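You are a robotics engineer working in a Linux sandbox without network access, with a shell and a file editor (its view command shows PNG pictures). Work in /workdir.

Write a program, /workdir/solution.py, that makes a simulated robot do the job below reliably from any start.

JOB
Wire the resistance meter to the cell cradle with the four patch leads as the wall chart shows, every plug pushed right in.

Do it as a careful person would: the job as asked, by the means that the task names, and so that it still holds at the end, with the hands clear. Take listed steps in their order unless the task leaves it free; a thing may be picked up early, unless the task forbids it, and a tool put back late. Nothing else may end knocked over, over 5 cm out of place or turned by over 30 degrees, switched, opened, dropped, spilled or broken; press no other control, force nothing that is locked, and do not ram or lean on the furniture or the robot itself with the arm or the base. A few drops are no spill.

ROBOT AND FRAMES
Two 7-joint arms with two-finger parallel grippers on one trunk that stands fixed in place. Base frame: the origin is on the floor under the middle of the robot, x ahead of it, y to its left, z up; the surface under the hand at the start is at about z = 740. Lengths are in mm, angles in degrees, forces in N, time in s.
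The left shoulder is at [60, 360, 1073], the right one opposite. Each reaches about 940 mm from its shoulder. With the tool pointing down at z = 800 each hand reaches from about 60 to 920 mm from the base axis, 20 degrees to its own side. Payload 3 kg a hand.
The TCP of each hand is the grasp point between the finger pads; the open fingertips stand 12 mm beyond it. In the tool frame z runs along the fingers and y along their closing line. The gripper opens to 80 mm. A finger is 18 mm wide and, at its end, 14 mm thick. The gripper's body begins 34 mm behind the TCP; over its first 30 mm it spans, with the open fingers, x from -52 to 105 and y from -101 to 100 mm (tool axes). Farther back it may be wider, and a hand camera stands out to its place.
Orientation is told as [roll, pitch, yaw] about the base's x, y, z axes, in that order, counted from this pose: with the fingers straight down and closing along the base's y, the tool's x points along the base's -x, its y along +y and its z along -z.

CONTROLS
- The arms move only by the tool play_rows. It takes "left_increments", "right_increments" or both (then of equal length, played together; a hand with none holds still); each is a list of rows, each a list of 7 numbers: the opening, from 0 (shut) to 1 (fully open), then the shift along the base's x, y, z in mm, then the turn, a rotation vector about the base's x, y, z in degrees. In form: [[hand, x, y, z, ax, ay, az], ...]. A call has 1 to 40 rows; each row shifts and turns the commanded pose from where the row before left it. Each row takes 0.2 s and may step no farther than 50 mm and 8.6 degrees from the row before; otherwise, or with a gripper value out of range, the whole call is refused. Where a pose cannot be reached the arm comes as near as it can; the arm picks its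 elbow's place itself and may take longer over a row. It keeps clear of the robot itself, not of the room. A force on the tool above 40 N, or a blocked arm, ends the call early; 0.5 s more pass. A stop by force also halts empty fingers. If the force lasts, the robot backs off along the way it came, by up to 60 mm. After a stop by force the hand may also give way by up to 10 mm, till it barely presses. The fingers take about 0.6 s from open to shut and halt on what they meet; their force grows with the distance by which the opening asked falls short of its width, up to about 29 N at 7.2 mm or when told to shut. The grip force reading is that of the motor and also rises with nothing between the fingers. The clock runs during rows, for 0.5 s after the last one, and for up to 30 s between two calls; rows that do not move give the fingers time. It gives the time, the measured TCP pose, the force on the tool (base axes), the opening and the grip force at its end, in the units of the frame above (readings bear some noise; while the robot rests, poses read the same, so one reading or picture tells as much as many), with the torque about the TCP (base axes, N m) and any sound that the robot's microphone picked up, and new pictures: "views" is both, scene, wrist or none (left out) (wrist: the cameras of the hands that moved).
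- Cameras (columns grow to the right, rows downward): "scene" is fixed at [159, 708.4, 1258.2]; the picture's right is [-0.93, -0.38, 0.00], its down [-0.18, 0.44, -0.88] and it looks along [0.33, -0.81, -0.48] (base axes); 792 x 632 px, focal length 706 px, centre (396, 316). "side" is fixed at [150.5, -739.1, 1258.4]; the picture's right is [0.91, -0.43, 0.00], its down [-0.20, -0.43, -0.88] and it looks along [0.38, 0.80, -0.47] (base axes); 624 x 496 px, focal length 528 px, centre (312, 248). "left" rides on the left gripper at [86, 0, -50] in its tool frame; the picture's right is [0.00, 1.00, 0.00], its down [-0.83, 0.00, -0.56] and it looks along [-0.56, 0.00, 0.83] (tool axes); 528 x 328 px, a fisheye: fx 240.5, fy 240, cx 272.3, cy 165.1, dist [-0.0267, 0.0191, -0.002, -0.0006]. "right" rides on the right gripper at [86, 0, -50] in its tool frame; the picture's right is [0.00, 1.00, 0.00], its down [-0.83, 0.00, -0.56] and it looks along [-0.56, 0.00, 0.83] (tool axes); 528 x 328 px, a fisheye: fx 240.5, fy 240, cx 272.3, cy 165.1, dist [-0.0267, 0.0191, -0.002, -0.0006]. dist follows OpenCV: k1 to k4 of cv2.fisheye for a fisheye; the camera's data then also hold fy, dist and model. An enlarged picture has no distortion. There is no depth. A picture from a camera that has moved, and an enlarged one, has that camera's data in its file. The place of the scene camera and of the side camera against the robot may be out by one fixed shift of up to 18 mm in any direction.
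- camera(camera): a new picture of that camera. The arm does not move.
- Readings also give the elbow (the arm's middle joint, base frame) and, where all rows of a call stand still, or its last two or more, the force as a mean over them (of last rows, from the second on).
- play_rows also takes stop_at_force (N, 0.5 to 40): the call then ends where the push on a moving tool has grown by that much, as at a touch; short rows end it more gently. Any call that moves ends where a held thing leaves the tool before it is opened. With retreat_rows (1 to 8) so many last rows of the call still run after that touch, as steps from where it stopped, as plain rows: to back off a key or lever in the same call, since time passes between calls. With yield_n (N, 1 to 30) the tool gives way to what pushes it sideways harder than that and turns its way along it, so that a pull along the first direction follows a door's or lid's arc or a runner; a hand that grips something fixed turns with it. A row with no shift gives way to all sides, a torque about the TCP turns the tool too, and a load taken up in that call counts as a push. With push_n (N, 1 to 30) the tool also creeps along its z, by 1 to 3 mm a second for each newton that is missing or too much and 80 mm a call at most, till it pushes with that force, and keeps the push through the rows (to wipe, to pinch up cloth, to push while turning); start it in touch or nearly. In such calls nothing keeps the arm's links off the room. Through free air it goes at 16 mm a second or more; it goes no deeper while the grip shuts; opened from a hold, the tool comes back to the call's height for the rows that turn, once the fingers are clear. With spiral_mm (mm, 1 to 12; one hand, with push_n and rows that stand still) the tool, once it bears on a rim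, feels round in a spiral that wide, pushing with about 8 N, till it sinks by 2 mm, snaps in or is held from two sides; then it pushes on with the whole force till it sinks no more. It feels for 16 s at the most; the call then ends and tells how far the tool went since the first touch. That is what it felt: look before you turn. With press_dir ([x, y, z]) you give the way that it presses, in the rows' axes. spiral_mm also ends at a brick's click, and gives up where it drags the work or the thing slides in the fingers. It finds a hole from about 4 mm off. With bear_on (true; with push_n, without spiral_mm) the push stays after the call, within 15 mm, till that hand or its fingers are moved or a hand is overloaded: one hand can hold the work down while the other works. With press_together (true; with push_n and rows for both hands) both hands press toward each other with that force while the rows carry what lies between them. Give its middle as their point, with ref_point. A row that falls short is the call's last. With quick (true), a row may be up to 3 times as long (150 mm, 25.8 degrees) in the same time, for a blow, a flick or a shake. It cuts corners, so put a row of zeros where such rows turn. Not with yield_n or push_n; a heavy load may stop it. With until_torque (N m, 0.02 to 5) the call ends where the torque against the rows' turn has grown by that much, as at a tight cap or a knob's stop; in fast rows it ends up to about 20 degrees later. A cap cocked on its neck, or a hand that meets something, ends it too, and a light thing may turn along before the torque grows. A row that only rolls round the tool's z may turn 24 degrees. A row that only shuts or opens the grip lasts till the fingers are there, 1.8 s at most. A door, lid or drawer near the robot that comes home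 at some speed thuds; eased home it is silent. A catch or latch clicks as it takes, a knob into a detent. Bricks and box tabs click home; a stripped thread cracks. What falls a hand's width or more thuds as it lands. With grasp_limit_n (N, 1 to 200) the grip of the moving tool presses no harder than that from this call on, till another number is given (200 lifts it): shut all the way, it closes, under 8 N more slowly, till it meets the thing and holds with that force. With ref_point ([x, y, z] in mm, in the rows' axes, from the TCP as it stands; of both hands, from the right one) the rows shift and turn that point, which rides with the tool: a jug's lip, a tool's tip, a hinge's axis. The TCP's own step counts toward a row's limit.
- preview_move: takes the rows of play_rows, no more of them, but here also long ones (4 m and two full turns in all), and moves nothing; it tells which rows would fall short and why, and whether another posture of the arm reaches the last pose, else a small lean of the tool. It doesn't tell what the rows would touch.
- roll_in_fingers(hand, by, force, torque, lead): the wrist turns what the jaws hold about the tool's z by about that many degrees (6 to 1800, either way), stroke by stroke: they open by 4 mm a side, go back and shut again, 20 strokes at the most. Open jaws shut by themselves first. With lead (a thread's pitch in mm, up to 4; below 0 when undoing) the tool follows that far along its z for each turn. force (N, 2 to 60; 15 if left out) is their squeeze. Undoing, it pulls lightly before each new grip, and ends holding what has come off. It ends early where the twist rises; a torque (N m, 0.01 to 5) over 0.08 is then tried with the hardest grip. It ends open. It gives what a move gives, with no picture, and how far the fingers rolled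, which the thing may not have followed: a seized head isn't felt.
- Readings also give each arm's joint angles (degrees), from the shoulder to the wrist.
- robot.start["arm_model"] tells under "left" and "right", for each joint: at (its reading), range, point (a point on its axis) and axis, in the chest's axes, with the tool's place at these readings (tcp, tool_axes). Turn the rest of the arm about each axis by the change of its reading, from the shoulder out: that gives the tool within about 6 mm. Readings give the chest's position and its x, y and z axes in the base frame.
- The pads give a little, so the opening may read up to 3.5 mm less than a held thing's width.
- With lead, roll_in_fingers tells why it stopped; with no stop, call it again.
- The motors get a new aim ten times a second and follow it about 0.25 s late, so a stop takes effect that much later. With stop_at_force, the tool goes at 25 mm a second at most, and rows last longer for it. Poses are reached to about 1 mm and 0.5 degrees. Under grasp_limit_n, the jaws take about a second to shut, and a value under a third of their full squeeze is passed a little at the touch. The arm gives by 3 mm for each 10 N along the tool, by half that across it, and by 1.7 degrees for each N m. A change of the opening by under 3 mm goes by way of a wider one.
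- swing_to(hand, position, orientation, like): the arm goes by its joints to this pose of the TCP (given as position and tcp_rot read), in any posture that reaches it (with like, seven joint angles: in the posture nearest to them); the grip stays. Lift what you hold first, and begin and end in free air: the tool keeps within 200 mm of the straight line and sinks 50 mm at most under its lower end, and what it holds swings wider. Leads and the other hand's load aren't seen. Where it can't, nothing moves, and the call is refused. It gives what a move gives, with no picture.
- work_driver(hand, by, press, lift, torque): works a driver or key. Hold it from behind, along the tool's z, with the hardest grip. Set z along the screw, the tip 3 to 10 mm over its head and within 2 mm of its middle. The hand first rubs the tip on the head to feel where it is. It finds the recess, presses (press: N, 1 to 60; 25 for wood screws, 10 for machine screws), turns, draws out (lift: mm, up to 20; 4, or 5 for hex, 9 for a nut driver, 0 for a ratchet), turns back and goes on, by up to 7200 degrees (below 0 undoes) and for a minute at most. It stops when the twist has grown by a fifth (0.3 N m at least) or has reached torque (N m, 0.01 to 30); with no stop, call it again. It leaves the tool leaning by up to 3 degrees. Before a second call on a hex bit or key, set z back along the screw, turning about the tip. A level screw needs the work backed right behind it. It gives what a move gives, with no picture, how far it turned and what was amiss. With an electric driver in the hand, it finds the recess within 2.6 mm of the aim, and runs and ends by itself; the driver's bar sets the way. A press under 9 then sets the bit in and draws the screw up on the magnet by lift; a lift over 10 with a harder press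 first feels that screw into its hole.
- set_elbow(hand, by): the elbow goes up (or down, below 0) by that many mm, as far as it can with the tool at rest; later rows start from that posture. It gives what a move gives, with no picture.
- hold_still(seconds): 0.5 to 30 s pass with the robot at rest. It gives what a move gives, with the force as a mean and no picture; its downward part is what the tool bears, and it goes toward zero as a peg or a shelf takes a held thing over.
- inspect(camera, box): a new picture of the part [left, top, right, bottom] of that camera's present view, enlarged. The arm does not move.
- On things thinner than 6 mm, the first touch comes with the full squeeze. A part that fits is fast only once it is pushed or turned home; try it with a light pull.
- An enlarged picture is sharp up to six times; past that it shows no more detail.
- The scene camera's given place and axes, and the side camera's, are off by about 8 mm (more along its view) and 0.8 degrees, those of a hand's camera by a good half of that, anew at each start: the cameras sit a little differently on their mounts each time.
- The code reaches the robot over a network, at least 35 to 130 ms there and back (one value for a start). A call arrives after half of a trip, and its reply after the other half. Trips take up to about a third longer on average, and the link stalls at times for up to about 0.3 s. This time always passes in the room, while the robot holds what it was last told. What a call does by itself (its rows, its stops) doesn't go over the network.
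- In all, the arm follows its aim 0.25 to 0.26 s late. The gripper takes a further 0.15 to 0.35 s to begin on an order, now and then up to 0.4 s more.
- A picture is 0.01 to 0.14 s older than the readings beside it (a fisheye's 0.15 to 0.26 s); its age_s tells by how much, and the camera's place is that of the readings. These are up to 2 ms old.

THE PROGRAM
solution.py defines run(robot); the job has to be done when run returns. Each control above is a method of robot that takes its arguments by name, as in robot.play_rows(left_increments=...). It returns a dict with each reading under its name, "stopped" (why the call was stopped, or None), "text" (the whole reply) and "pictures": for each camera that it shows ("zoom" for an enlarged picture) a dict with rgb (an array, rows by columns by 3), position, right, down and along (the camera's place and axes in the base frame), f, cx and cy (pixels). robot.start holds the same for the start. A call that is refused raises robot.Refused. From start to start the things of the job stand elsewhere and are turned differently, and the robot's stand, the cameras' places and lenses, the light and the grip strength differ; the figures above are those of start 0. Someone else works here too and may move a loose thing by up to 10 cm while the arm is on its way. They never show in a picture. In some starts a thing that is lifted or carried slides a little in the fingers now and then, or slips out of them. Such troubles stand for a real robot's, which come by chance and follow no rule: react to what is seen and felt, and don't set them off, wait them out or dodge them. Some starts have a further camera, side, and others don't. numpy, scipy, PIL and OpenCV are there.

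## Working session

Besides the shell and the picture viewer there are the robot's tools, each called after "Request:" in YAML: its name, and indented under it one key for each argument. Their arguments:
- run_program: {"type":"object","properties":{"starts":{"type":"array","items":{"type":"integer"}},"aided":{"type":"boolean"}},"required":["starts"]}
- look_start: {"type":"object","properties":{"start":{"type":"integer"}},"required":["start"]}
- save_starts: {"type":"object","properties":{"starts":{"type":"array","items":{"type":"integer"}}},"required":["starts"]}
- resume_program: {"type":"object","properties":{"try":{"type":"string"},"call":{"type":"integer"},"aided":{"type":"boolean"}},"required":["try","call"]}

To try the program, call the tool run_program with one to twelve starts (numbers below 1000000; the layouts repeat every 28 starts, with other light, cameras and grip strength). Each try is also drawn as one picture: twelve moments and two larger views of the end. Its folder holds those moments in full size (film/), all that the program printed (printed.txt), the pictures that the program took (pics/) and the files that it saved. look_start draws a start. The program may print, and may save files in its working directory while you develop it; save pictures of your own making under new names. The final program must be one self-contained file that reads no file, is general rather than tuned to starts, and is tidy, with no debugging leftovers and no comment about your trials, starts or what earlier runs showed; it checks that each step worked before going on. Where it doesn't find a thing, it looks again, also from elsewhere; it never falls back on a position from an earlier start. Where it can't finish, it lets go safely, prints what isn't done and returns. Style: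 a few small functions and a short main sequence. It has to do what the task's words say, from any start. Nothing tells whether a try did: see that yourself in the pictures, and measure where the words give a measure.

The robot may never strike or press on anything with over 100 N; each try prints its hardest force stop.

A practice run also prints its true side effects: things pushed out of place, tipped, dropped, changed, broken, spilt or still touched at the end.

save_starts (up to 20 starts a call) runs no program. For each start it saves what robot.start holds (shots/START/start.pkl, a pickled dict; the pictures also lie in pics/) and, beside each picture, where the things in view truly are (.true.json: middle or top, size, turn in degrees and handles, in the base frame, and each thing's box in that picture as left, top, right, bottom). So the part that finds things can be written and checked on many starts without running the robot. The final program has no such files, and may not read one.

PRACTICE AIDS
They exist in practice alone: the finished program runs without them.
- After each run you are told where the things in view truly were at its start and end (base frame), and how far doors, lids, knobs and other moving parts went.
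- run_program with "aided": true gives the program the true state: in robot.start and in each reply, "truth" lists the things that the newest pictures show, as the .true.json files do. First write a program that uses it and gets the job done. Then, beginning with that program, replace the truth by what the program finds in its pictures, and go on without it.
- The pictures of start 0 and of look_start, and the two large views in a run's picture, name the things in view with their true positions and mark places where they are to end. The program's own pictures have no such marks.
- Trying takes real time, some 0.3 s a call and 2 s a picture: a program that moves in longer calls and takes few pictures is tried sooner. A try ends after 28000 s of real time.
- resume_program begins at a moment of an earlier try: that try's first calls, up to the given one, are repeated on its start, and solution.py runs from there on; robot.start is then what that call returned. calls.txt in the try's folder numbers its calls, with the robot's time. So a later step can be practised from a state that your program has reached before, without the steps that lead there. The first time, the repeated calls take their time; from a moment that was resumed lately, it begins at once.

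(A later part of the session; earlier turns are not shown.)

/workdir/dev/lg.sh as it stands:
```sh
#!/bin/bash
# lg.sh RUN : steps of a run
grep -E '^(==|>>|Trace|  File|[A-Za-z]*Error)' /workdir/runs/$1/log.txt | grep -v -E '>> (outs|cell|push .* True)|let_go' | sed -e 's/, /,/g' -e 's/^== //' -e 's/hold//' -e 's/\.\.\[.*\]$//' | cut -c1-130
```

```bash
cd /workdir/dev; cat p3_see.py p4_plan.py
```

```text
# -------------------------------------------------------- bench and leads

CHROMA = {"red": (0.63, 0.03), "yellow": (0.18, 0.64), "blue": (-0.16, -0.39)}
PLUG_HEIGHT = TABLE + 6
PIN_LENGTH, PLUG_LENGTH, CABLE_LENGTH = 16.0, 40.0, 460.0
PLUG_SHAPE = ([-40.1, -40.0, -31.0, -28.0, 0.0], [1.9, 2.7, 3.3, 5.9, 5.9])
MAP_CORNER, MAP_SIZE = np.array([100, -700]), (800, 1400)


def paint(chart, corners, value):
    """Fill the hull of some places on a map of the bench, one cell a mm."""
    cells = np.round(np.asarray(corners)[:, :2] - MAP_CORNER)[:, ::-1].astype(np.int32)
    cv2.fillConvexPoly(chart, cv2.convexHull(np.ascontiguousarray(cells)), value)


def look_up(chart, points):
    cells = np.clip(points[..., :2] - MAP_CORNER, 0, np.subtract(MAP_SIZE, 1)).round().astype(int)
    return chart[cells[..., 0], cells[..., 1]]


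class Bench:
    """What is known of the bench: the boxes, the free table top, the plugs set in."""

    def __init__(self):
        self.boxes = {"left": Box("meter", 115, 0, [-1, -1, -1]), "right": Box("cradle", 78, 35, [1, 0, -0.5])}
        self.front, self.left, self.right = 0.0, 700.0, -700.0
        self.plugged = set()
        self.missed, self.shifted = [], []  # the grasps that failed and the holds used since a plug last went in

    def learn_edges(self, left_view, right_view):
        """Find the table's front and left edges, and where the pink parts tray begins."""
        white = cv2.blur(whitened(left_view), (3, 3))
        plain = (white.min(-1) > 0.6) & (white.min(-1) > 0.87 * white.max(-1))
        plain = cv2.morphologyEx(plain.astype(np.uint8), cv2.MORPH_CLOSE, np.ones((9, 9)))
        x, y = np.mgrid[150:450, 50:560]
        table = left_view.sample(np.dstack([x, y, np.full(x.shape, TABLE)]), plain) > 0
        self.front = np.median([x[~column, 0].max(initial=150) for column in table.T[:250]])
        self.left = np.median([y[0, 200:][~row].min(initial=560) for row in table[-80:, 200:]])
        red, green, blue = cv2.blur(whitened(right_view), (3, 3)).transpose(2, 0, 1)
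        pink = (red > 1.35 * green) & (blue > 1.08 * green) & (green > 0.2)
        tray = largest_patch(cv2.morphologyEx(pink.astype(np.uint8), cv2.MORPH_OPEN, np.ones((5, 5))))
        if len(tray) > 300:
            self.right = right_view.on_level(tray, TABLE)[:, 1].max() + 4

    def holds(self, points, margin=0.0):
        """Whether points are over the free table top."""
        x, y = points[..., 0], points[..., 1]
        back = self.boxes["left"].middle[0] + BOX_DEPTH - 10
        return (x > self.front + margin) & (x < back) & (y < self.left - margin) & (y > self.right + margin)

    def socket(self, hand, colour):
        """How far to the left of its box's middle a lead's socket is."""
        return SOCKET_PLACES[WIRING[colour][hand]]

    def open_sockets(self, hand):
        return np.array(sorted((self.socket(hand, c) for c in WIRING if (hand, c) not in self.plugged), reverse=True))

    def heights(self, margin, coming=None):
        """A map of how high things stand, with a margin all round; as if the coming lead were in."""
        chart = np.zeros(MAP_SIZE, np.float32)
        paint(chart, lattice([100, 900], [-700, self.right]), TABLE + 58)
        meter, cradle = self.boxes.values()
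        paint(chart, meter.at([98, 98, 125, 125], [130, -380, -380, 130]), TABLE + 25)
        plugged = self.plugged | {(hand, coming) for hand in self.boxes if coming}
        if coming:
            loop = [box.at([0, -260], self.socket(hand, coming)) for hand, box in self.boxes.items()]
            paint(chart, np.concatenate(loop), TABLE + 8)
        for hand, colour in plugged:
            place = self.socket(hand, colour)
            paint(chart, self.boxes[hand].at([0, 0, -45, -45], place + np.array([7, -7, -7, 7])), SOCKET_HEIGHT + 7)
        for box in (meter, cradle):
            paint(chart, box.outline(2), box.top)
        paint(chart, cradle.at([28, 28, 72, 72], [62, -62, -62, 62]), TABLE + 112)
        return cv2.dilate(chart, np.ones((2 * margin + 1,) * 2)) + margin

    def open_top(self, view):
        """The pixels of a view that show the table's top or what lies loose on it."""
        places = view.on_level(np.indices(view.rgb.shape[1::-1]).T, TABLE + 2)
        seen = self.holds(places, 4).astype(np.uint8)
        solids = [np.r_[box.outline(2), box.outline(2, box.top + 1)] for box in self.boxes.values()]
        solids.append(self.boxes["right"].at(*lattice([28, 72], [-62, 62]).T, TABLE + 112))
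        for hand, colour in self.plugged:
            inward, aside, up = lattice([0, -45], [-8, 8], [-8, 8]).T
            solids.append(self.boxes[hand].at(inward, self.socket(hand, colour) + aside) + up[:, None] * UP)
        for solid in solids + view.fingertips:
            if ((solid - view.origin) @ view.axes[:, 2]).min() > 5:
                cv2.fillConvexPoly(seen, cv2.convexHull(view.pixel(solid).round().astype(np.int32)), 0)
        return seen


def colour_masks(view):
    """For each lead, how surely each pixel has its colour; below zero on shiny pins."""
    white = whitened(view)
    chroma, light = white[..., :2] - white[..., 1:], white.max(-1)
    per_mm = view.focal / (view.origin[2] - PLUG_HEIGHT)

    def without_streaks(width):
        return cv2.morphologyEx(light, cv2.MORPH_OPEN, np.ones((int(width * per_mm) | 1,) * 2))

    grey = np.abs(chroma).max(-1) < 0.05 + 0.1 * light
    masks = {"black": np.clip((0.52 - without_streaks(6)) / 0.2, 0, 1) * grey * (light < 0.62)}
    for colour, (a, b) in CHROMA.items():
        along, aside = (chroma @ [[a, -b], [b, a]] / (a * a + b * b)).transpose(2, 0, 1)
        masks[colour] = np.clip((along - 0.22) / 0.4, 0, 1) * (np.abs(aside) < 0.45 * along)
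    shine = np.clip((light - without_streaks(7) - 0.1) / 0.25, 0, 1) * (light > 0.62) * (white.min(-1) > 0.7 * light)
    return {colour: np.float32(mask - 0.5 * shine) for colour, mask in masks.items()}


def plug_scores(view, mask, guesses, seated=False):
    """How well a level plug, lying or in a socket, fits the mask at each guess (x, y of its front, heading)."""
    along, aside = lattice(np.arange(-43.5, -10 if seated else 14), np.arange(-9.5, 10)).T
    inside = np.clip(np.interp(along, *PLUG_SHAPE) - np.abs(aside) + 0.5, 0, 1) * (along < 0)
    pin = (along > 0) & (np.abs(aside) < 2)
    weights = (inside - 0.7 * (1 - inside) * (along < 5) - 3 * pin) / inside.sum()
    height = SOCKET_HEIGHT if seated else PLUG_HEIGHT
    turn = np.exp(1j * np.radians(guesses[:, 2:]))
    flat = guesses[:, :1] + 1j * guesses[:, 1:2] + turn * (along + 1j * aside)
    return view.sample(np.dstack([flat.real, flat.imag, np.full(flat.shape, height)]), mask) @ weights


def on_plug(pose, back):
    """The point on a lying plug's axis that far behind the barrel's front."""
    return np.r_[pose[:2], PLUG_HEIGHT] - back * towards(pose[2])


def match_plug(view, mask, guesses):
    """The best plug pose starting from the guesses, and its score."""
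    for size in (2.0, 1.0, 1.0, 0.5, 0.25, 0.0):
        scores = plug_scores(view, mask, guesses)
        best = guesses[scores.argmax()]
        guesses = best + size * lattice([-1, 0, 1], [-1, 0, 1], [-4, -2, 0, 2, 4])
    return best, scores.max()


def find_plugs(view, mask):
    """All plugs in a lead's mask, as (pose, score)."""
    pixel_size = (view.origin[2] - PLUG_HEIGHT) / view.focal
    thick = cv2.GaussianBlur(mask, (0, 0), 3.5 / pixel_size)
    found = []
    for _ in range(5):
        row, column = np.unravel_index(thick.argmax(), thick.shape)
        if thick[row, column] < 0.55:
            break
        cv2.circle(thick, (int(column), int(row)), int(24 / pixel_size), 0, -1)
        spot = view.on_level([column, row], PLUG_HEIGHT)
        guesses = np.array([[*(spot + ahead * towards(heading))[:2], heading]
                            for heading in range(-180, 180, 10) for ahead in range(4, 25, 4)])
        first = match_plug(view, mask, guesses)
        second = match_plug(view, mask, guesses[np.abs(wrap(guesses[:, 2] - first[0][2])) > 120])
        pose, score = max(first, second, key=lambda plug: plug[1])
        if score > 0.65:
            found.append((pose, score))
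    return found


def cheapest_way(cost, first, last):
    """The cells of the cheapest way between two cells of a cost map."""
    number = np.arange(cost.size).reshape(cost.shape)
    pairs = [(number[1:], number[:-1], 1), (number[:, 1:], number[:, :-1], 1),
             (number[1:, 1:], number[:-1, :-1], 1.41), (number[1:, :-1], number[:-1, 1:], 1.41)]
    one, other, length = (np.concatenate([np.broadcast_to(pair[i], pair[0].shape).ravel() for pair in pairs])
                          for i in range(3))
    graph = coo_matrix((length * (cost.flat[one] + cost.flat[other]), (one, other)), (cost.size,) * 2)
    _, before = dijkstra(graph, False, number[tuple(last)], return_predecessors=True)
    way = [number[tuple(first)]]
    while before[way[-1]] >= 0:
        way.append(before[way[-1]])
    return np.column_stack(np.unravel_index(way, cost.shape))


def lengths_along(points):
    return np.r_[0, np.linalg.norm(np.diff(points, axis=0), axis=1).cumsum()][:len(points)]


class Lead:
    """A lead as seen: its loose plugs by the hand they are for, and its cable from left to right."""

    def __init__(self, colour, ends, plugs, cable):
        self.colour, self.ends, self.plugs, self.cable = colour, ends, plugs, cable

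    def body(self):
        """Points along the lead: x, y, the radius and how far it stands above the table."""
        parts = [np.c_[self.cable[:, :2], np.full(len(self.cable), 2.0), self.cable[:, 2] + 2 - TABLE]]
        for pose in self.plugs.values():
            for back in range(-16, 41, 2):
                radius = 6 if 0 <= back <= 28 else 3
                parts.append([[*on_plug(pose, back)[:2], radius, radius + 6]])
        return np.concatenate(parts)


class Sight:
    """The leads as some views show them."""

    def __init__(self, views, bench):
        self.bench, self.views = bench, views
        self.seen = [bench.open_top(view) for view in views]
        self.masks = [colour_masks(view) for view in views]

    def plugs(self, colour):
        """The poses of a lead's loose plugs, the surest first."""
        found = [plug for view, masks, seen in zip(self.views, self.masks, self.seen)
                 for plug in find_plugs(view, masks[colour] * seen)]
        poses = []
        for pose, _ in sorted(found, key=lambda plug: -plug[1]):
            if all(np.linalg.norm(on_plug(pose, 14) - on_plug(other, 14)) > 20 for other in poses):
                poses.append(pose)
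        return poses

    def nearest_view(self, point):
        return int(np.argmin([np.linalg.norm(view.origin - point) for view in self.views]))

    def sticks_out(self, hand, colour):
        """How far a plug in its socket stands from being right in; None if there is none."""
        box, place = self.bench.boxes[hand], self.bench.socket(hand, colour)
        index = self.nearest_view(box.middle)
        outs, asides, turns = lattice(np.arange(-6, 18, 0.5), np.arange(-4, 5), [-5, 0, 5]).T
        guesses = np.c_[box.at(-outs, place + asides)[:, :2], box.heading + turns]
        scores = plug_scores(self.views[index], self.masks[index][colour], guesses, seated=True)
        return outs[scores.argmax()] if scores.max() > 0.35 else None

    def cable(self, colour, first, last):
        """The course of a cable between two places; where it is hidden it is taken as straight."""
        x, y = np.mgrid[self.bench.front - 40:self.bench.boxes["left"].middle[0] + 110:2, -560:600:2]
        grid = np.dstack([x, y, np.full(x.shape, TABLE + 2)])
        cost, nearest = np.full(x.shape, 3.0), np.full(x.shape, np.inf)
        for view, masks, seen in zip(self.views, self.masks, self.seen):
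            own = view.sample(grid, masks[colour])
            other = view.sample(grid, np.max(list(masks.values()), axis=0))
            distance = np.linalg.norm(grid - view.origin, axis=-1)
            better = (view.sample(grid, seen) > 0) & (distance < nearest)
            cost[better] = np.minimum(np.interp(own, [0.2, 0.8], [30, 1]), np.interp(other, [0.2, 0.8], [30, 5]))[better]
            nearest[better] = distance[better]
        ends = np.clip((np.array([first, last]) - grid[0, 0])[:, :2] / 2, 0, np.subtract(x.shape, 1)).round().astype(int)
        way = grid[tuple(cheapest_way(cost, *ends).T)]
        return cv2.blur(way, (1, 7), borderType=cv2.BORDER_REPLICATE)

    def lead(self, colour):
        """A lead with as many of its loose plugs as are to be seen, and its cable if all are."""
        ends = [hand for hand in SIDE if (hand, colour) not in self.bench.plugged]
        poses = sorted(self.plugs(colour)[:len(ends)], key=lambda pose: -pose[1])
        if len(poses) < len(ends):
            return Lead(colour, ends, {nearer_hand(pose): pose for pose in poses}, np.zeros((0, 3)))
        plugs = dict(zip(ends, poses))
        tails = [on_plug(plugs[hand], PLUG_LENGTH) if hand in plugs
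                 else box.at(-PLUG_LENGTH, self.bench.socket(hand, colour)) for hand, box in self.bench.boxes.items()]
        cable = self.cable(colour, *(self.at_height(tail, TABLE + 2) for tail in tails))
        rises = [np.interp(away, [0, 25] if hand in plugs else [30, 190], [tail[2], TABLE + 2])
                 for hand, tail, away in zip(SIDE, tails, (lengths_along(cable), lengths_along(cable[::-1])[::-1]))]
        return Lead(colour, ends, plugs, np.array([*map(self.at_height, cable, np.max(rises, axis=0))]))

    def at_height(self, point, height):
        """The place at this height that lies on the same line of sight as the point."""
        eye = self.views[self.nearest_view(point)].origin
        return eye + (point - eye) * (height - eye[2]) / (point[2] - eye[2])


# ---------------------------------------------------------------- planning

LEAN, GRIP_BACK, OPENING = 34.0, 20.0, 20.0
THICK, THIN = 12.0, 4.0  # the width of a barrel, and of a pin or a cable
HAND_BLOCKS = (  # x, y and z spans in the tool's frame
    ((-26, 26), (-102, 102), (-50, -34)), ((-32, 32), (-102, 102), (-105, -50)),
    ((-52, -26), (-45, 45), (-105, -34)), ((26, 106), (-25, 25), (-100, -36)),
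    ((-50, 50), (-50, 50), (-220, -105)), ((-10, 10), (-40, 40), (-34, -8)), ((-9, 9), (-25, 25), (-8, 12)),
)
HAND = np.concatenate([lattice(*(np.linspace(a, b, int(b - a) // 12 + 2) for a, b in block))
                       for block in HAND_BLOCKS])
# The hand's way in laying a hanging lead down: how far from the plug and how high, in lengths of lead.
LAYING = np.array([[0.37, 0.85], [0.6, 0.68], [0.8, 0.45], [0.94, 0.21], [1.01, 0.0]])


def hand_fits(pose, heights):
    points = pose[:3] + HAND @ tool_axes(*pose[3:]).T
    return bool((points[:, 2] > look_up(heights, points)).all())


def above(pose, height):
    return pose + [0, 0, height, 0, 0]


def off_shoulder(pose):
    """The pose, moved ahead if it is too close under a shoulder for the arm to fold."""
    radius = np.clip(230 + 0.9 * (pose[2] - 790), 200, 340)
    ahead = 60 + np.sqrt(max(radius ** 2 - (abs(pose[1]) - 360) ** 2, 0))
    return np.r_[max(pose[0], ahead), pose[1:]]


def in_range(pose, hand):
    side = SIDE[hand]
    wrist = pose[:3] - 210 * tool_axes(*pose[3:])[:, 2] - [60, 360 * side, 1073]
    return -45 < side * pose[3] < 165 and side * pose[1] > -180 and np.linalg.norm(wrist) < 770


def route(start, goal, bench):
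    """Poses that lead from start to the goal or over it, no higher than needed to clear everything."""
    heights = bench.heights(10)
    for level in (TABLE, TABLE + 90, TABLE + 150):
        first, last = (np.r_[pose[:2], max(pose[2], level), pose[3:]] for pose in (start, goal))
        change = last - first
        count = int(max(np.linalg.norm(change[:3]) / 38, np.hypot(*change[3:]) / 7.8)) + 2
        way = [off_shoulder(pose) for pose in np.linspace(first, last, count)]
        if all(hand_fits(pose, heights) for pose in way[1:]):
            break
    return way


def grasp_pose(point, heading, lean, gap):
    """The pose in which the fingertips end that far above the table."""
    tips = 12 * np.cos(np.radians(lean)) + 9 * abs(np.sin(np.radians(lean)))
    return np.r_[point[:2], TABLE + tips + gap, heading, lean]


def plug_grasp(plug, hand):
    """The grasp from which a lying plug can be pushed into a socket."""
    return grasp_pose(on_plug(plug, GRIP_BACK), wrap(plug[2], 60 * SIDE[hand]), LEAN, 0.7)


def finger_room(pose, others, half_width=OPENING / 2 + 14):
    """How far the fingertips stay from the other leads as they close."""
    offset = others[:, :2] - pose[:2]
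    along = np.abs(offset @ towards(pose[3])[:2]) - 9
    across = np.abs(offset @ towards(pose[3] + 90)[:2]) - half_width
    return (np.hypot(np.maximum(along, 0), np.maximum(across, 0)) - others[:, 2]).min(initial=100)


def hooked_hand(lead, box):
    """The hand on whose side a cable is caught behind a foot of the box, or None."""
    offset = lead.cable - box.middle
    inward, leftward = offset @ towards(box.heading), offset @ towards(box.heading + 90)
    caught = (inward > 7) & (inward < BOX_DEPTH) & (np.abs(np.abs(leftward) - BOX_HALF_WIDTH + 6) < 3)
    if not caught.any():
        return None
    return "left" if leftward[caught][inward[caught].argmax()] > 0 else "right"


class Hold:
    """A way to take hold of a lead, that far along it from the plug that is to be moved."""

    def __init__(self, colour, hand, pose, width, plug=None, length=0.0, turned=0.0):
        self.colour, self.hand, self.pose, self.width = colour, hand, pose, width
        self.plug, self.length, self.turned = plug, length, turned

    def kind(self):
        return self.colour, self.hand, self.length > PLUG_LENGTH, self.length > CABLE_LENGTH


class Planner:
    """Chooses grasps and places for one lead among the others.

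    A step that it offers is the name of a method of Job with its arguments.
    """

    def __init__(self, bench, lead, leads):
        self.bench, self.lead = bench, lead
        self.others = np.concatenate([other.body() for other in leads if other is not lead])
        self.tall = self.others[self.others[:, 3] > 6]
        self.heights = bench.heights(4)

    def usable(self, pose, hand, heights=None):
        return (in_range(pose, hand) and SIDE[hand] * pose[1] > -130 and off_shoulder(pose)[0] < pose[0] + 5
                and self.bench.holds(pose, 3) and hand_fits(pose, self.heights if heights is None else heights))

    def untried(self, hold):
        missed = any(np.abs(hold.pose - pose)[[0, 1, 3, 4]].max() < 6 for pose in self.bench.missed)
        return not missed and self.bench.shifted.count(hold.kind()) < 2

    def out_of_reach(self, coming=None):
        """The ends whose plugs the hand cannot get at for plugging in, now or once the coming lead is in."""
        heights = self.bench.heights(4, coming) if coming else None
        return [end for end in self.lead.ends
                if end not in self.lead.plugs or not self.usable(plug_grasp(self.lead.plugs[end], end), end, heights)]

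    def ready(self):
        """The ends whose plugs can be taken for plugging in as they lie."""
        return [end for end in self.lead.ends if end not in self.out_of_reach()
                and finger_room(plug_grasp(self.lead.plugs[end], end), self.others) > 0.5]

    def grasps(self, point, direction, gap):
        """The poses that close across the lead at a point, as (hand, pose, turn from the direction)."""
        hand = nearer_hand(point)
        turned = 180 * (abs(wrap(direction - 70 * SIDE[hand])) > 90)
        for lean in (15, 0, 30, -15):
            pose = grasp_pose(point, wrap(direction + turned, 60 * SIDE[hand]), lean, gap)
            if self.usable(pose, hand):
                yield hand, pose, turned

    def plug_holds(self, end):
        """Holds on a plug's barrel or its pin; the fingertips stay above cables that lie beside it."""
        plug = self.lead.plugs.get(end)
        for back, width, high in ((13, THICK, 3.3), (5, THICK, 3.3), (22, THICK, 3.3), (-10, THIN, 2.0)):
            for hand, pose, turned in self.grasps(on_plug(plug, back), plug[2], 0.7) if plug is not None else ():
                if finger_room(pose, self.tall) > 1 and finger_room(pose, self.others, 2) > 0:
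                    lifted = pose if finger_room(pose, self.others) > 2 else above(pose, high - 0.7)
                    yield Hold(self.lead.colour, hand, lifted, width, plug, back, turned)

    def cable_holds(self, end, shortest, longest):
        cable = self.lead.cable[::SIDE[end]]
        lengths = PLUG_LENGTH + lengths_along(cable)
        for i in range(8, len(cable) - 8, 5):
            if shortest <= lengths[i] < longest and cable[i, 2] < TABLE + 4:
                for hand, pose, turned in self.grasps(cable[i], heading_of(cable[i - 6] - cable[i + 6]), -0.4):
                    if finger_room(pose, self.others) > 2:
                        yield Hold(self.lead.colour, hand, pose, THIN, None, lengths[i], turned)
                    break

    def holds(self, end):
        """The holds by which this plug can be moved, the most direct ones first."""
        yield from self.plug_holds(end)
        yield from self.cable_holds(end, 0, 150)
        for hold in self.plug_holds(OTHER[end]):
            if hold.width == THICK:
                hold.length, hold.turned = CABLE_LENGTH + 2 * PLUG_LENGTH - hold.length, 180 - hold.turned
                yield hold
        yield from self.cable_holds(end, 150, 400)

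    def tail(self, end):
        """Where the cable leaves this end's plug; None if that is not seen."""
        if end in self.lead.plugs:
            return on_plug(self.lead.plugs[end], PLUG_LENGTH)
        if end not in self.lead.ends:
            return self.bench.boxes[end].at(-PLUG_LENGTH - 30, self.bench.socket(end, self.lead.colour))
        return None

    def pull(self, end, points, length):
        """How far the other end is drawn along while a place that far from this plug goes by the points.

        Below zero, it is the slack that is left.
        """
        tail, free = self.tail(OTHER[end]), CABLE_LENGTH + PLUG_LENGTH - length
        if tail is None or free < 0:
            return 0.0
        return np.linalg.norm(np.array(points)[:, :3] - tail, axis=1).max() - 0.93 * free

    def laying(self, end, hold, stretch, coming=None):
        """The hand's way that lifts this plug clear and lays it down in a free place, or None."""
        side, bench, length = SIDE[end], self.bench, hold.length
        steps = [(length, 40), (length, 0)]
        if length > 100:
            steps = [(90, min(length + 35, 500)), *(length * LAYING * [stretch, 1])]
        elif length > PLUG_LENGTH:
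            steps = [(length, length + 35), (length, 0)]
        other, exact, choices = self.tail(OTHER[end]), length < PLUG_LENGTH, []
        loose = OTHER[end] in self.lead.ends
        for spot in lattice(np.arange(bench.front + (25 if exact else 65), bench.boxes[end].middle[0] - 50, 10),
                            side * np.arange(0, 440, 15), side * np.array([100, 90, 78, 55, 30, 10])):
            heading = wrap(spot[2] + hold.turned, 60 * SIDE[hold.hand])
            way = [np.r_[on_plug(spot, back)[:2], hold.pose[2] + up, heading, hold.pose[4]] for back, up in steps]
            grasp, pull = plug_grasp(spot, end), self.pull(end, way, length)
            if not (bench.holds(on_plug(spot, -PIN_LENGTH), 20) and bench.holds(way[-1], 25 if exact else 38)
                    and (loose or pull < 0)):
                continue
            natural = 90 * side if other is None or length > CABLE_LENGTH else heading_of(grasp[:3] - other)
            wants = ((grasp, self.others, 7, 8 if exact else 1), (grasp, self.tall, 10 if exact else 35, 3),
                     (way[-1], self.tall, 15, 3))
            cost = sum(weight * max(room - finger_room(pose, things), 0) for pose, things, room, weight in wants)
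            cost += max(0.6 * pull, -0.15 * pull * loose) + 0.2 * abs(wrap(spot[2] - natural))
            cost += 0.03 * np.linalg.norm(way[-1][:2] - hold.pose[:2])
            choices.append((cost + 0.4 * max(bench.front + (45 if exact else 90) - spot[0], 0), grasp, way))
        later, now = bench.heights(14 if exact else 32, coming), bench.heights(10)
        for _, grasp, way in sorted(choices, key=lambda choice: choice[0]):
            if in_range(way[0], hold.hand) and self.usable(grasp, end, later) and self.usable(way[-1], hold.hand, now):
                return way
        return None

    def shifting(self, end, coming=None):
        """Steps that bring this plug to a free place."""
        for hold in islice(filter(self.untried, self.holds(end)), 12):
            way = self.laying(end, hold, 1.0, coming) or self.laying(end, hold, 0.9, coming)
            if way:
                yield "shift_plug", hold, way

    def unhooking(self):
        """Steps that free the cable from behind a box's feet."""
        for box in self.bench.boxes.values():
            end = hooked_hand(self.lead, box)
            for _, hold, way in self.shifting(end) if end else ():
                if hold.hand == end and hold.length < 150:
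                    yield "unhook", box, hold, way

    def nudging(self):
        """Steps that push a plug back by its pin, so that the one beside it comes free."""
        for end, plug in self.lead.plugs.items():
            crowded = finger_room(plug_grasp(plug, end), self.tall) < 2
            for aside in (12, -12) if crowded else ():
                for hand, pose, _ in self.grasps(on_plug(plug, -36) + aside * towards(plug[2] + 90), plug[2], 1.5):
                    way = np.linspace(pose, pose - np.r_[54 * towards(plug[2]), 0, 0], 4)
                    rooms = [finger_room(place, self.tall, 16) for place in way] + [finger_room(pose, self.others, 16)]
                    if min(rooms) > 0 and self.usable(way[-1], hand):
                        yield "nudge", hand, way

    def plugging(self):
        """Steps towards plugging this lead in; the end that drags the other least goes first."""
        def drag(end):
            before = self.bench.boxes[end].at(-110, self.bench.socket(end, self.lead.colour))
            return self.pull(end, [before], GRIP_BACK)

        for end in sorted(self.lead.ends, key=drag):
            if end in self.ready():
                plug = self.lead.plugs[end]
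                hold = Hold(self.lead.colour, end, plug_grasp(plug, end), THICK, plug)
                if not any(np.abs(hold.pose - pose).max() < 6 for pose in self.bench.missed):
                    yield "plug_in", hold
            yield from self.shifting(end)


def next_steps(bench, leads):
    """What could be done next, the best first."""
    planners = [Planner(bench, lead, leads) for lead in leads if lead.ends]
    for planner in planners:
        yield from planner.unhooking()
    for planner in planners:
        if len(planner.lead.ends) == 1:
            yield from planner.plugging()
            if planner.out_of_reach():
                yield "unplug", OTHER[planner.lead.ends[0]], planner.lead.colour
    shifts = [next(planner.shifting(end), None) for planner in planners for end in planner.out_of_reach()]
    yield from sorted(filter(None, shifts), key=lambda step: -step[1].length)
    covered = {planner: [(other, end) for other in planners if other is not planner
                         for end in other.out_of_reach(planner.lead.colour)] for planner in planners}
    for planner in sorted(planners, key=lambda p: 9 * len(p.out_of_reach()) + len(covered[p]) - len(p.ready())):
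        for other, end in covered[planner]:
            yield from other.shifting(end, planner.lead.colour)
        yield from planner.plugging()
    for planner in planners:
        yield from planner.nudging()
```

```bash
cd /workdir/dev; cat p5_act.py
```

```text
# ------------------------------------------------------------------ acting

WIDE_BOX, FACE_BOX, HOVER_BOX = (112, 10, 432, 230), (132, 0, 412, 170), (182, 100, 362, 280)
SURVEY_POSES = ((405, 200, 1000, 0, 14), (420, 290, 1030, 20, 16), (430, 150, 1060, 0, 14))
SURVEY_JOINTS = (32, -33, -10, 163, -21, 38, -136)
FACE_POSES = ((-135, 0, 845, 0, 34), (-105, -90, 830, 35, 45), (-110, 50, 830, -25, 25), (-110, 0, 802, 0, 34))
HELD_HEIGHT = SOCKET_HEIGHT + 9.7  # of the TCP, when the plug in the fingers is level with the sockets


class Job:
    """The two arms at the bench."""

    def __init__(self, robot):
        self.bench = Bench()
        self.arms = {hand: Arm(robot, hand) for hand in SIDE}
        self.calibrated, self.doubted, self.pushes = False, set(), 0

    def travel(self, arm, goal, step=40, **options):
        """Go to a pose over whatever is in the way, and come down on it with care."""
        way, goal = route(arm.aim, goal, self.bench), off_shoulder(goal)
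        reached = arm.move(*way, step=step, **options)
        if reached and way[-1][2] > goal[2] + 1:
            reached = arm.move(goal, stop_at_force=8)
        if not reached:
            raise Trouble(f"the {arm.name} hand did not get to {np.round(goal[:3])}")

    def work_with(self, hand):
        """Move the other arm well off to its own side, and give this one."""
        other = self.arms[OTHER[hand]]
        goal = np.array([470, 470 * other.side, 930, 60 * other.side, 20], float)
        if np.linalg.norm(other.aim - goal) > 10:
            arm_way = route(other.aim, goal, self.bench)
            other.move(*arm_way, rest=0)
        return self.arms[hand]

    def look_down(self, arm, attempt=0):
        """A hand's view of its half of the table."""
        goal = np.multiply(SURVEY_POSES[attempt % len(SURVEY_POSES)], [1, arm.side, 1, arm.side, 1])
        arm.opening = 80
        if np.linalg.norm(arm.aim - goal) > 10:
            known = all(box.middle is not None for box in self.bench.boxes.values())
            if arm.move(*(route(arm.aim, goal, self.bench) if known else [goal])):
                arm.untwist(SURVEY_JOINTS)

    def overview(self, attempt=0):
        for arm in sorted(self.arms.values(), key=lambda arm: arm.side * arm.aim[1]):
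            self.look_down(arm, attempt)
        return [arm.look(WIDE_BOX) for arm in self.arms.values()]

    def spot_cradle(self):
        """Place the cradle roughly; gives the views of the table."""
        for attempt in range(3):
            views = self.overview(attempt)
            if any(spot_cradle(view, self.bench.boxes["right"]) for view in views[::-1]):
                return views
        raise Trouble("the cell cradle is not to be seen")

    def spot_meter(self):
        """Place the meter roughly; it is looked for to the left of the cradle."""
        (meter, cradle), arm = self.bench.boxes.values(), self.arms["left"]
        for leftward in (250, 150, 350):
            arm.move([max(cradle.middle[0] - 130, 345), cradle.middle[1] + leftward, 900, 0, LEAN])
            if spot_meter(arm.look(FACE_BOX), meter):
                return
        raise Trouble("the meter is not to be seen")

    def sight_sockets(self, hand, wanted):
        """Look at a box's open sockets from several sides, till that many views have shown them."""
        arm, box, sightings = self.work_with(hand), self.bench.boxes[hand], []
        for inward, aside, height, turn, lean in 2 * FACE_POSES:
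            pose = np.r_[box.at(inward, arm.side * aside, height), box.heading + arm.side * turn, lean]
            arm.move(*route(arm.aim, pose, self.bench), rest=3)
            view = arm.look(FACE_BOX)
            pixels = find_sockets(view, box, self.bench.open_sockets(hand))
            sightings += [] if pixels is None else [(view, pixels)]
            if len(sightings) == wanted:
                return sightings
        raise Trouble(f"the sockets of the {box.name} are not to be made out")

    def calibrate(self):
        """Find both boxes, calibrating the hand cameras on their sockets, and the table's edges."""
        views = self.spot_cradle()
        self.spot_meter()
        for hand, box in self.bench.boxes.items():
            if fit_mount(self.arms[hand], box, self.sight_sockets(hand, 4)) > 1.5:
                raise Trouble(f"the {box.name} moved while it was looked at")
        self.bench.learn_edges(*(View(view.picture, arm.mount) for view, arm in zip(views, self.arms.values())))
        self.calibrated = True

    def find_again(self):
        """Find the boxes that may have moved."""
        for hand, box in self.bench.boxes.items():
            if box in self.doubted and hand == "right":
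                self.spot_cradle()
            if box in self.doubted and len(self.bench.open_sockets(hand)):
                self.sight_sockets(hand, 2)
            self.doubted.discard(box)

    def touch(self, arm, box, pose):
        """From a pose close in front of a box, set the fingertips against it; it may move from then on."""
        arm.opening = 3
        self.doubted.add(box)
        self.travel(arm, pose)
        if arm.shift(34 * towards(box.heading), step=2, stop_at_force=3):
            raise Trouble(f"the {box.name} is not where it was")

    def back_cradle(self):
        """Slide the cradle back to the rail that the meter stands against, so that it cannot give way."""
        meter, cradle = self.bench.boxes.values()
        inward = towards(meter.heading)
        left, right = np.maximum((meter.middle - cradle.at(0, [90, -90])) @ inward, 0)
        if max(left, right) < 5 or self.pushes == 3 or len(self.bench.open_sockets("right")) < 4:
            return False
        self.pushes += 1
        arm = self.work_with("right")
        aside = 70 * (left - right) / (left + right)
        self.touch(arm, cradle, np.r_[cradle.at(-40, aside, TABLE + 42), cradle.heading, LEAN])
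        for _ in range(12):
            before = arm.pose[:3]
            arm.press(inward, 20, rest=8)
            if (arm.pose[:3] - before) @ inward < 0.7:
                break
        arm.shift(-45 * inward, step=15)
        return True

    def take(self, hold):
        """Look closely at the place of a hold, go down on it and close the fingers lightly."""
        arm, pose = self.work_with(hold.hand), hold.pose
        self.bench.missed.append(pose)
        arm.opening = 60
        self.travel(arm, above(pose, 55))
        if hold.plug is not None and pose[4] >= 0:
            near = [plug for plug in Sight([arm.look(HOVER_BOX)], self.bench).plugs(hold.colour)
                    if np.linalg.norm(plug[:2] - hold.plug[:2]) < 10 and abs(wrap(plug[2] - hold.plug[2])) < 15]
            if not near:
                raise Trouble(f"the {hold.colour} plug is not where it was")
            back = (hold.plug[:2] - pose[:2]) @ towards(hold.plug[2])[:2]
            pose = np.r_[on_plug(near[0], back)[:2], pose[2], pose[3] + wrap(near[0][2] - hold.plug[2]), pose[4]]
        arm.opening = OPENING
        if arm.settle(above(pose, 15)):
            arm.shift([0, 0, pose[2] - arm.pose[2]], step=1.5, stop_at_force=5)
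        if arm.pose[2] > pose[2] + 3.5:
            raise Trouble(f"the fingers were stopped above the {hold.colour} lead")
        arm.grip(hold.width - 2.5)
        if not arm.holds(hold.width):
            raise Trouble(f"the fingers closed to {arm.read('finger_gap')} mm on the {hold.colour} lead")
        self.bench.missed.pop()
        arm.taken_at = pose
        return arm

    def carry(self, arm, hold, goal):
        """Lift what the hand holds and take it slowly to a pose; ends if the lead catches."""
        arm.move(off_shoulder(above(arm.aim, max(TABLE + 60 - arm.aim[2], 0))), stop_at_force=6, rest=0)
        self.travel(arm, goal, stop_at_force=6, rest=3)
        if not arm.holds(hold.width):
            arm.taken_at = None
            raise Trouble(f"the {hold.colour} lead slipped out of the fingers")

    def put_down(self, arm, pose):
        arm.move(above(pose, 15), stop_at_force=6, rest=0)
        arm.move(above(pose, 1), step=3, stop_at_force=4)
        arm.grip(OPENING)
        arm.taken_at = None
        arm.shift([0, 0, 50], step=20, rest=0)

    def lay_down(self, arm, hold, way):
        """Lift a lead till its plug hangs clear and lay it out; let go only with that plug on the table."""
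        for _ in range(3):
            self.carry(arm, hold, way[0])
            arm.move(*(off_shoulder(pose) for pose in way[:-1]), above(way[-1], 30), step=15)
            if hold.length < CABLE_LENGTH:
                break
            watcher = self.arms[OTHER[arm.name]]
            self.look_down(watcher)
            plugs = Sight([watcher.look(WIDE_BOX)], self.bench).plugs(hold.colour)
            if any(np.linalg.norm(plug[:2] - arm.aim[:2]) > 100 for plug in plugs):
                break
            self.work_with(arm.name)
        self.put_down(arm, way[-1])

    def shift_plug(self, hold, way):
        arm = self.take(hold)
        self.bench.shifted.append(hold.kind())
        self.lay_down(arm, hold, way)

    def nudge(self, hand, way):
        """Sweep the fingertips along a way just above the table."""
        arm = self.work_with(hand)
        arm.opening = 3
        self.travel(arm, above(way[0], 30))
        if arm.settle(above(way[0], 15)) and arm.move(way[0], step=1.5, stop_at_force=4):
            arm.move(way[-1], step=3, stop_at_force=4)
        arm.shift([0, 0, 50], step=10)
        self.bench.missed, self.bench.shifted = [], []

    def unhook(self, box, hold, way):
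        """Tip a box back against its rail with one hand; the other draws the cable out from under its feet."""
        arm, helper, inward = self.take(hold), self.arms[OTHER[hold.hand]], towards(box.heading)
        self.bench.shifted.append(hold.kind())
        place = box.at(box.lever - 36, 49 * helper.side, TABLE + 109)
        self.touch(helper, box, np.r_[place, box.heading + 90 * helper.side, -8])
        freed = helper.shift(21 * inward + 15 * UP, step=2, stop_at_force=33)
        front = off_shoulder(np.r_[box.middle[0] - 200, above(arm.aim, 30)[1:]])
        freed = freed and arm.move(arm.aim + [-15, 0, 14, 0, 0], front, stop_at_force=6)
        self.probe()
        helper.move(place, step=2)
        self.work_with(arm.name)
        if not freed:
            raise Trouble(f"the {hold.colour} lead is caught under the {box.name}")
        self.lay_down(arm, hold, way)

    def probe(self):
        self.arms["left"].robot.camera(camera="scene")

    def push_home(self, arm, box, socket, **options):
        """Push the held plug in, harder if it sticks on the way; true if it snapped home."""
        inward = towards(box.heading)
        for force in (16, 21, 26):
            arm.press(inward, force, **options)
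            print("push", box.name, "snap" in arm.reply["text"], round((socket - arm.pose[:3]) @ inward - GRIP_BACK, 1))
            if "snap" in arm.reply["text"]:
                return True
            if (socket - arm.pose[:3]) @ inward > GRIP_BACK + PIN_LENGTH - 5:
                arm.shift(-50 * inward, step=5)
                raise Trouble(f"a plug does not go into the {box.name}")
            options = {"rest": 10}
        return False

    def withdraw(self, arm, box):
        arm.shift(-2 * towards(box.heading), rest=0)
        arm.grip(OPENING)
        arm.taken_at = None
        arm.shift(-25 * towards(box.heading) + 40 * UP, step=20, rest=0)

    def plug_in(self, hold):
        box, place = self.bench.boxes[hold.hand], self.bench.socket(hold.hand, hold.colour)
        arm, inward = self.take(hold), towards(box.heading)
        arm.grip(0)
        self.carry(arm, hold, np.r_[box.at(-110, place, HELD_HEIGHT + 22), box.heading, LEAN])
        socket = find_socket(arm.look(FACE_BOX), box, place)
        if socket is None:
            self.doubted.add(box)
            raise Trouble(f"the {box.name} is not where it was")
        ready = np.r_[(socket - (GRIP_BACK + PIN_LENGTH + 8) * inward)[:2], HELD_HEIGHT, box.heading, LEAN]
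        arm.move(np.r_[ready[:3] - 25 * inward + 12 * UP], stop_at_force=6, rest=0)
        if not arm.settle(ready):
            raise Trouble(f"the {hold.colour} plug is held up in front of the {box.name}")
        snapped = self.push_home(arm, box, socket, spiral_mm=7)
        self.withdraw(arm, box)
        self.bench.plugged.add((hold.hand, hold.colour))
        self.bench.missed, self.bench.shifted = [], []
        if not snapped:
            self.press_again(hold.hand, hold.colour, 3)

    def take_plugged(self, hand, colour, out):
        """Take hold of a plug that sticks in its socket."""
        arm, box = self.work_with(hand), self.bench.boxes[hand]
        pose = np.r_[box.at(-GRIP_BACK - out, self.bench.socket(hand, colour), HELD_HEIGHT), box.heading, LEAN]
        arm.opening = OPENING
        self.travel(arm, above(pose, 40) - np.r_[25 * towards(box.heading), 0, 0])
        if arm.settle(pose):
            arm.grip(0)
        if not arm.holds(THICK):
            raise Trouble(f"the fingers missed the {colour} plug in the {box.name}")
        return arm, box

    def press_again(self, hand, colour, out):
        arm, box = self.take_plugged(hand, colour, out)
        self.push_home(arm, box, box.at(0, self.bench.socket(hand, colour)), rest=15)
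        self.withdraw(arm, box)

    def unplug(self, hand, colour):
        """Take a plug out again and lay it down, so that the whole lead can be lifted."""
        arm, box = self.take_plugged(hand, colour, 0)
        self.bench.plugged.remove((hand, colour))
        arm.shift(-40 * towards(box.heading), step=5)
        arm.taken_at = grasp_pose(box.at(-150, 130 * arm.side), box.heading + 50 * arm.side, LEAN, 3)
        self.let_go()

    def let_go(self):
        """Lay back whatever a hand still holds, and lift the hands clear."""
        for arm in self.arms.values():
            if arm.taken_at is not None:
                arm.move(*route(arm.aim, above(arm.taken_at, 45), self.bench), stop_at_force=10)
                self.put_down(arm, arm.taken_at)
            elif arm.aim[2] < HELD_HEIGHT + 15:
                arm.grip(max(arm.opening, OPENING))
                arm.shift([0, 0, 50], step=20)

    def survey(self):
        """The leads as they lie now, and the plugs that are not right in; looks again if a plug is not seen."""
        for attempt in range(3):
            sight = Sight(self.overview(attempt), self.bench)
            cradle = copy(self.bench.boxes["right"])
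            if spot_cradle(sight.views[1], cradle):
                moved = np.linalg.norm(cradle.middle - self.bench.boxes["right"].middle)
                print("cell", round(moved, 1))
                if moved > 9:
                    self.doubted.add(self.bench.boxes["right"])
                    raise Trouble("the cradle has been moved")
            outs = {plug: sight.sticks_out(*plug) for plug in self.bench.plugged}
            print("outs", outs)
            leads = [sight.lead(colour) for colour in WIRING]
            if None not in outs.values() and all(len(lead.plugs) == len(lead.ends) for lead in leads):
                break
        gone = {plug for plug, out in outs.items() if out is None}
        if gone:
            self.bench.plugged -= gone
            raise Trouble("a plug has come out")
        return leads, [(*plug, out) for plug, out in outs.items() if out > 4]

    def work(self):
        """Look, and do the next thing that is needed; true if nothing is."""
        if not self.calibrated:
            self.calibrate()
        self.find_again()
        if self.back_cradle():
            return False
        leads, proud = self.survey()
        if proud:
            self.press_again(*proud[0])
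        elif any(lead.ends for lead in leads):
            step, *arguments = next(next_steps(self.bench, leads), [None])
            if step is None:
                self.bench.missed, self.bench.shifted = [], []
                raise Trouble("no lead can be taken")
            getattr(self, step)(*arguments)
        else:
            return True
        return False


def run(robot):
    job = Job(robot)
    for _ in range(44):
        try:
            if job.work():
                return
        except (Trouble, robot.Refused) as trouble:
            print(trouble)
            job.let_go()
    for arm in job.arms.values():
        job.look_down(arm)
    print("Not done:", [(job.bench.boxes[hand].name, colour) for hand in SIDE for colour in WIRING
                        if (hand, colour) not in job.bench.plugged])
```

```bash
cd /workdir/dev; for k in 14 17; do echo "=== $k"; ./lg.sh 023_start$k | uniq -c | head -70; done; cat sv.py; cat pics.py; cat t8.py; cat rec.py; cat rs.py
```

```text
=== 14
      1 #24 touch right cradle [418,-168,782,2,34]
     43 >> no lead can be taken
      1 >> Not done: [('meter','black'),('meter','blue'),('meter','yellow'),('meter','red'),('cradle','black'),('cradle','blue'),('cradle'
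=== 17
      1 #24 touch right cradle [402,-126,782,1,34]
      1 #44 unhook cradle (blue,right,[499,-317,755,-95,15],s=13) [364,-287,795,-90,15]
      1 #50 touch left cradle [483,-78,849,91,-8]
      1 #74 touch right cradle [439,-173,782,-2,34]
      1 #92 shift_plug (blue,right,[365,-293,755,-74,15],s=527) [344,150,1255,-90,15]
      1 #112 shift_plug (blue,right,[345,-298,755,-88,15],s=527) [344,150,1255,-90,15]
      1 #136 shift_plug (red,left,[440,344,755,86,15],s=527) [344,30,1255,90,15]
      1 #156 shift_plug (red,right,[343,-11,757,-93,15],s=13) [371,-148,797,-10,15]
      1 #174 plug_in (black,right,[304,-241,756,-74,34],s=0)
      1 #200 shift_plug (black,left,[361,66,754,103,15],s=199) [325,62,988,78,15]
      1 #217 shift_plug (black,left,[339,251,757,88,15],s=13) [306,257,797,100,15]
      1 #234 plug_in (black,left,[309,251,756,100,34],s=0)
      1 #255 shift_plug (blue,right,[323,-186,755,-119,15],s=5) [314,-280,795,-90,15]
      1 #272 plug_in (blue,right,[314,-268,756,-106,34],s=0)
      1 #293 shift_plug (blue,left,[335,99,756,72,15],s=-10) [332,190,796,100,15]
      1 #310 plug_in (blue,left,[335,162,756,96,34],s=0)
      1 #332 shift_plug (red,left,[363,318,757,89,15],s=527) [344,-165,1257,90,15]
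      1 >> the left hand did not get to [ 344. -165. 1257.]
      1 #357 plug_in (yellow,left,[396,368,756,84,34],s=0)
      1 #387 plug_in (yellow,right,[315,-131,756,-78,34],s=0)
     26 >> no lead can be taken
      1 >> Not done: [('meter','red'),('cradle','red')]
# top views of all surveys of a run: sv.py run [first last]
from t6 import *
import sys
def bench_of(st):
    B=Bench()
    for h,(m,hd) in st['boxes'].items(): B.boxes[h].middle,B.boxes[h].heading=m,hd
    B.front,B.left,B.right=st['edges']; B.plugged=set(st['plugged']); return B
def view_of(i,st):
    h=i['cam']; l=i['last']; ro=l[h+'_tcp_rot']; tip=lattice([-11,11],l[h+'_finger_gap']/2+np.array([-2,18]),[-12,14])
    return View(i['pic'],st['mounts'][h],[np.array(l[h+'_position'])+tip*[1,s,1]@tool_axes(ro[2]+180,ro[1]).T for s in(1,-1)])
def surveys(name):
    L=log(name); S=[i for i in L if i['st'].startswith('overview<survey')]
    for a,b in zip(S[::2],S[1::2]):
        st=b['state'] or [i for i in L if i['state']][0]['state']; yield b['n'],[view_of(i,st) for i in(a,b)],bench_of(st),b
if __name__=='__main__':
    ims=[]; lo,hi=(int(sys.argv[2]),int(sys.argv[3])) if len(sys.argv)>2 else (0,1e9)
    for n,V,B,_ in surveys(sys.argv[1]):
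        if lo<=n<=hi:
            im=draw(V,B,[],2.4); cv2.putText(im,str(n),(3,14),0,.5,(0,255,0),1); ims.append(im)
    grid(ims,3)
# pics.py scale cols run:n,n run:n ... -> /tmp/m1.png
from sv import *
sc,cols=float(sys.argv[1]),int(sys.argv[2]); ims=[]
for a in sys.argv[3:]:
    run,ns=a.split(':'); L=log(run)
    for n in map(int,ns.split(',')):
        i=min(L,key=lambda i:abs(i['n']-n))
        im=cv2.resize(np.array(i['pic']['rgb']),None,fx=sc,fy=sc,interpolation=cv2.INTER_AREA); cv2.putText(im,str(i['n']),(3,14),0,.5,(0,255,0),1); ims.append(im)
grid(ims,cols)
from sv import *
exec(open('p4_plan.py').read())
def fmt(step):
    o=[]
    for x in step:
        if isinstance(x,Hold): o.append(f'hold({x.colour},{x.hand},{np.round(x.pose).astype(int).tolist()},s={x.length:.0f})')
        elif isinstance(x,(list,np.ndarray)): o.append(f'{np.round(x[0]).astype(int).tolist()}..{np.round(x[-1]).astype(int).tolist()}')
        elif isinstance(x,Box): o.append(x.name)
        else: o.append(str(x))
    return ' '.join(o)
if __name__=='__main__':
  for n,V,B,i in surveys(sys.argv[1]):
    if len(sys.argv)>2 and str(n) not in sys.argv[2:]: continue
    t=time.time(); S=Sight(V,B); leads=[S.lead(c) for c in WIRING]
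    print(n,{k[0][0]+k[1]:S.sticks_out(*k) for k in B.plugged},fmt(next(next_steps(B,leads),['none'])),round(time.time()-t,1))


# ---- development recorder (not part of the final program)
import pickle as _pk, time as _tm, builtins as _bi
_LOG=open('log.txt','w')
def say(*a): _bi.print(*a,file=_LOG,flush=True)
def print(*a): say('>>',*a)
class Rec:
    def __init__(s,robot):
        s._r=robot; s.start=robot.start; s.Refused=robot.Refused; s.items=[]; s.n=0; s.last=robot.start; s.tag=''; s.truth=robot.start.get('truth'); s.job=None
    def __getattr__(s,name):
        f=getattr(s._r,name)
        def call(**k):
            import sys
            fr=sys._getframe(1); st=[]
            while fr and fr.f_code.co_name!='run': st.append(fr.f_code.co_name); fr=fr.f_back
            st='<'.join([x for x in st if x not in('move','shift','look','call','<lambda>','<listcomp>','<genexpr>','work','wrapped','press','settle')][:3])
            r=f(**k); s.n+=1
            if 'left_position' in r: s.last=r
            if r.get('truth'): s.truth=r['truth']
            if r.get('pictures'):
                s.items.append(dict(n=s.n,tag=s.tag,st=st,cam=k.get('camera'),box=k.get('box'),pic=list(r['pictures'].values())[0],truth=r.get('truth'),state=state(s.job),last={a:b for a,b in s.last.items() if a not in('pictures','truth','text','arm_model')}))
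                say(f'#{s.n} pic {k.get("camera")} {st}')
            elif 'left_position' in r:
                for h in('left','right'):
                    if h+'_increments' in k or k.get('hand')==h or name=='hold_still':
                        ro=r[h+'_tcp_rot']; hd=[x for x in r['text'].split('\n') if 'heard' in x]
                        say(f"#{s.n} t{r['t']:.0f} {h[0]} {r[h+'_position']} h{(ro[2]+360)%360-180:.0f} l{ro[1]:.0f} F{np.round(r.get(h+'_mean force',r[h+'_wrist_force'])).astype(int).tolist()} g{r[h+'_finger_gap']} q{np.round(r[h+'_joint angles']).astype(int).tolist()} e{r[h+'_elbow'][2]:.0f} {st}".replace(', ',','),hd or '',('STOP '+r['stopped'].split('):')[-1].replace('the force on the tool','F')[:60]) if r['stopped'] else '')
            elif name=='preview_move' and 'every row' not in r['text']: say(f'#{s.n} preview',r['text'][:200])
            return r
        return call
    def save(s): _pk.dump(s.items,open('log.pkl','wb'))
def state(j):
    if j is None: return None
    b=j.bench
    return dict(mounts={h:a.mount.copy() for h,a in j.arms.items()},boxes={h:(None if x.middle is None else x.middle.copy(),x.heading) for h,x in b.boxes.items()},edges=(b.front,b.left,b.right),plugged=set(b.plugged))
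def _fmt(x):
    if isinstance(x,np.ndarray) and x.ndim==2: return _fmt(list(x))
    if isinstance(x,np.ndarray): return str(np.round(x).astype(int).tolist())
    if isinstance(x,Hold): return f'hold({x.colour},{x.hand},{_fmt(x.pose)},s={x.length:.0f})'
    if isinstance(x,Planner): return x.lead.colour
    if isinstance(x,(Arm,Box)): return x.name
    if isinstance(x,list): return _fmt(x[0])+'..'+_fmt(x[-1])
    return str(x)
def _trace(name):
    f=getattr(Job,name)
    def wrapped(self,*a,**k):
        R=self.arms['left'].robot; R.job=self; say(f'== #{R.n}',name,*map(_fmt,a)); return f(self,*a,**k)
    setattr(Job,name,wrapped)
for _n in('nudge','touch','plug_in','shift_plug','unhook','let_go','unplug','press_again'):
    if hasattr(Job,_n): _trace(_n)
_run=run
def run(robot):
    r=Rec(robot)
    try: _run(r)
    except BaseException:
        import traceback; say(traceback.format_exc()); raise
    finally: r.save()
_ji=Job.__init__
def _jinit(self,robot):
    _ji(self,robot); robot.job=self
Job.__init__=_jinit
# rs.py RUN CALL ROUNDS : build a solution that resumes with the state logged at or after CALL
import sys,os,numpy as np
from data import log
L=log(sys.argv[1]); i=[i for i in L if i['n']>=int(sys.argv[2]) and i['state']][0]; st=i['state']
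S=dict(mounts={h:m.tolist() for h,m in st['mounts'].items()},boxes={h:(b[0].tolist(),float(b[1])) for h,b in st['boxes'].items()},edges=[float(e) for e in st['edges']],plugged=sorted(st['plugged']))
open('x2.py','w').write(f'STATE={S!r}\nROUNDS={sys.argv[3]}\n'+open('x1.py').read()); os.system('./build.sh x2.py'); print(i['n'],S)
```

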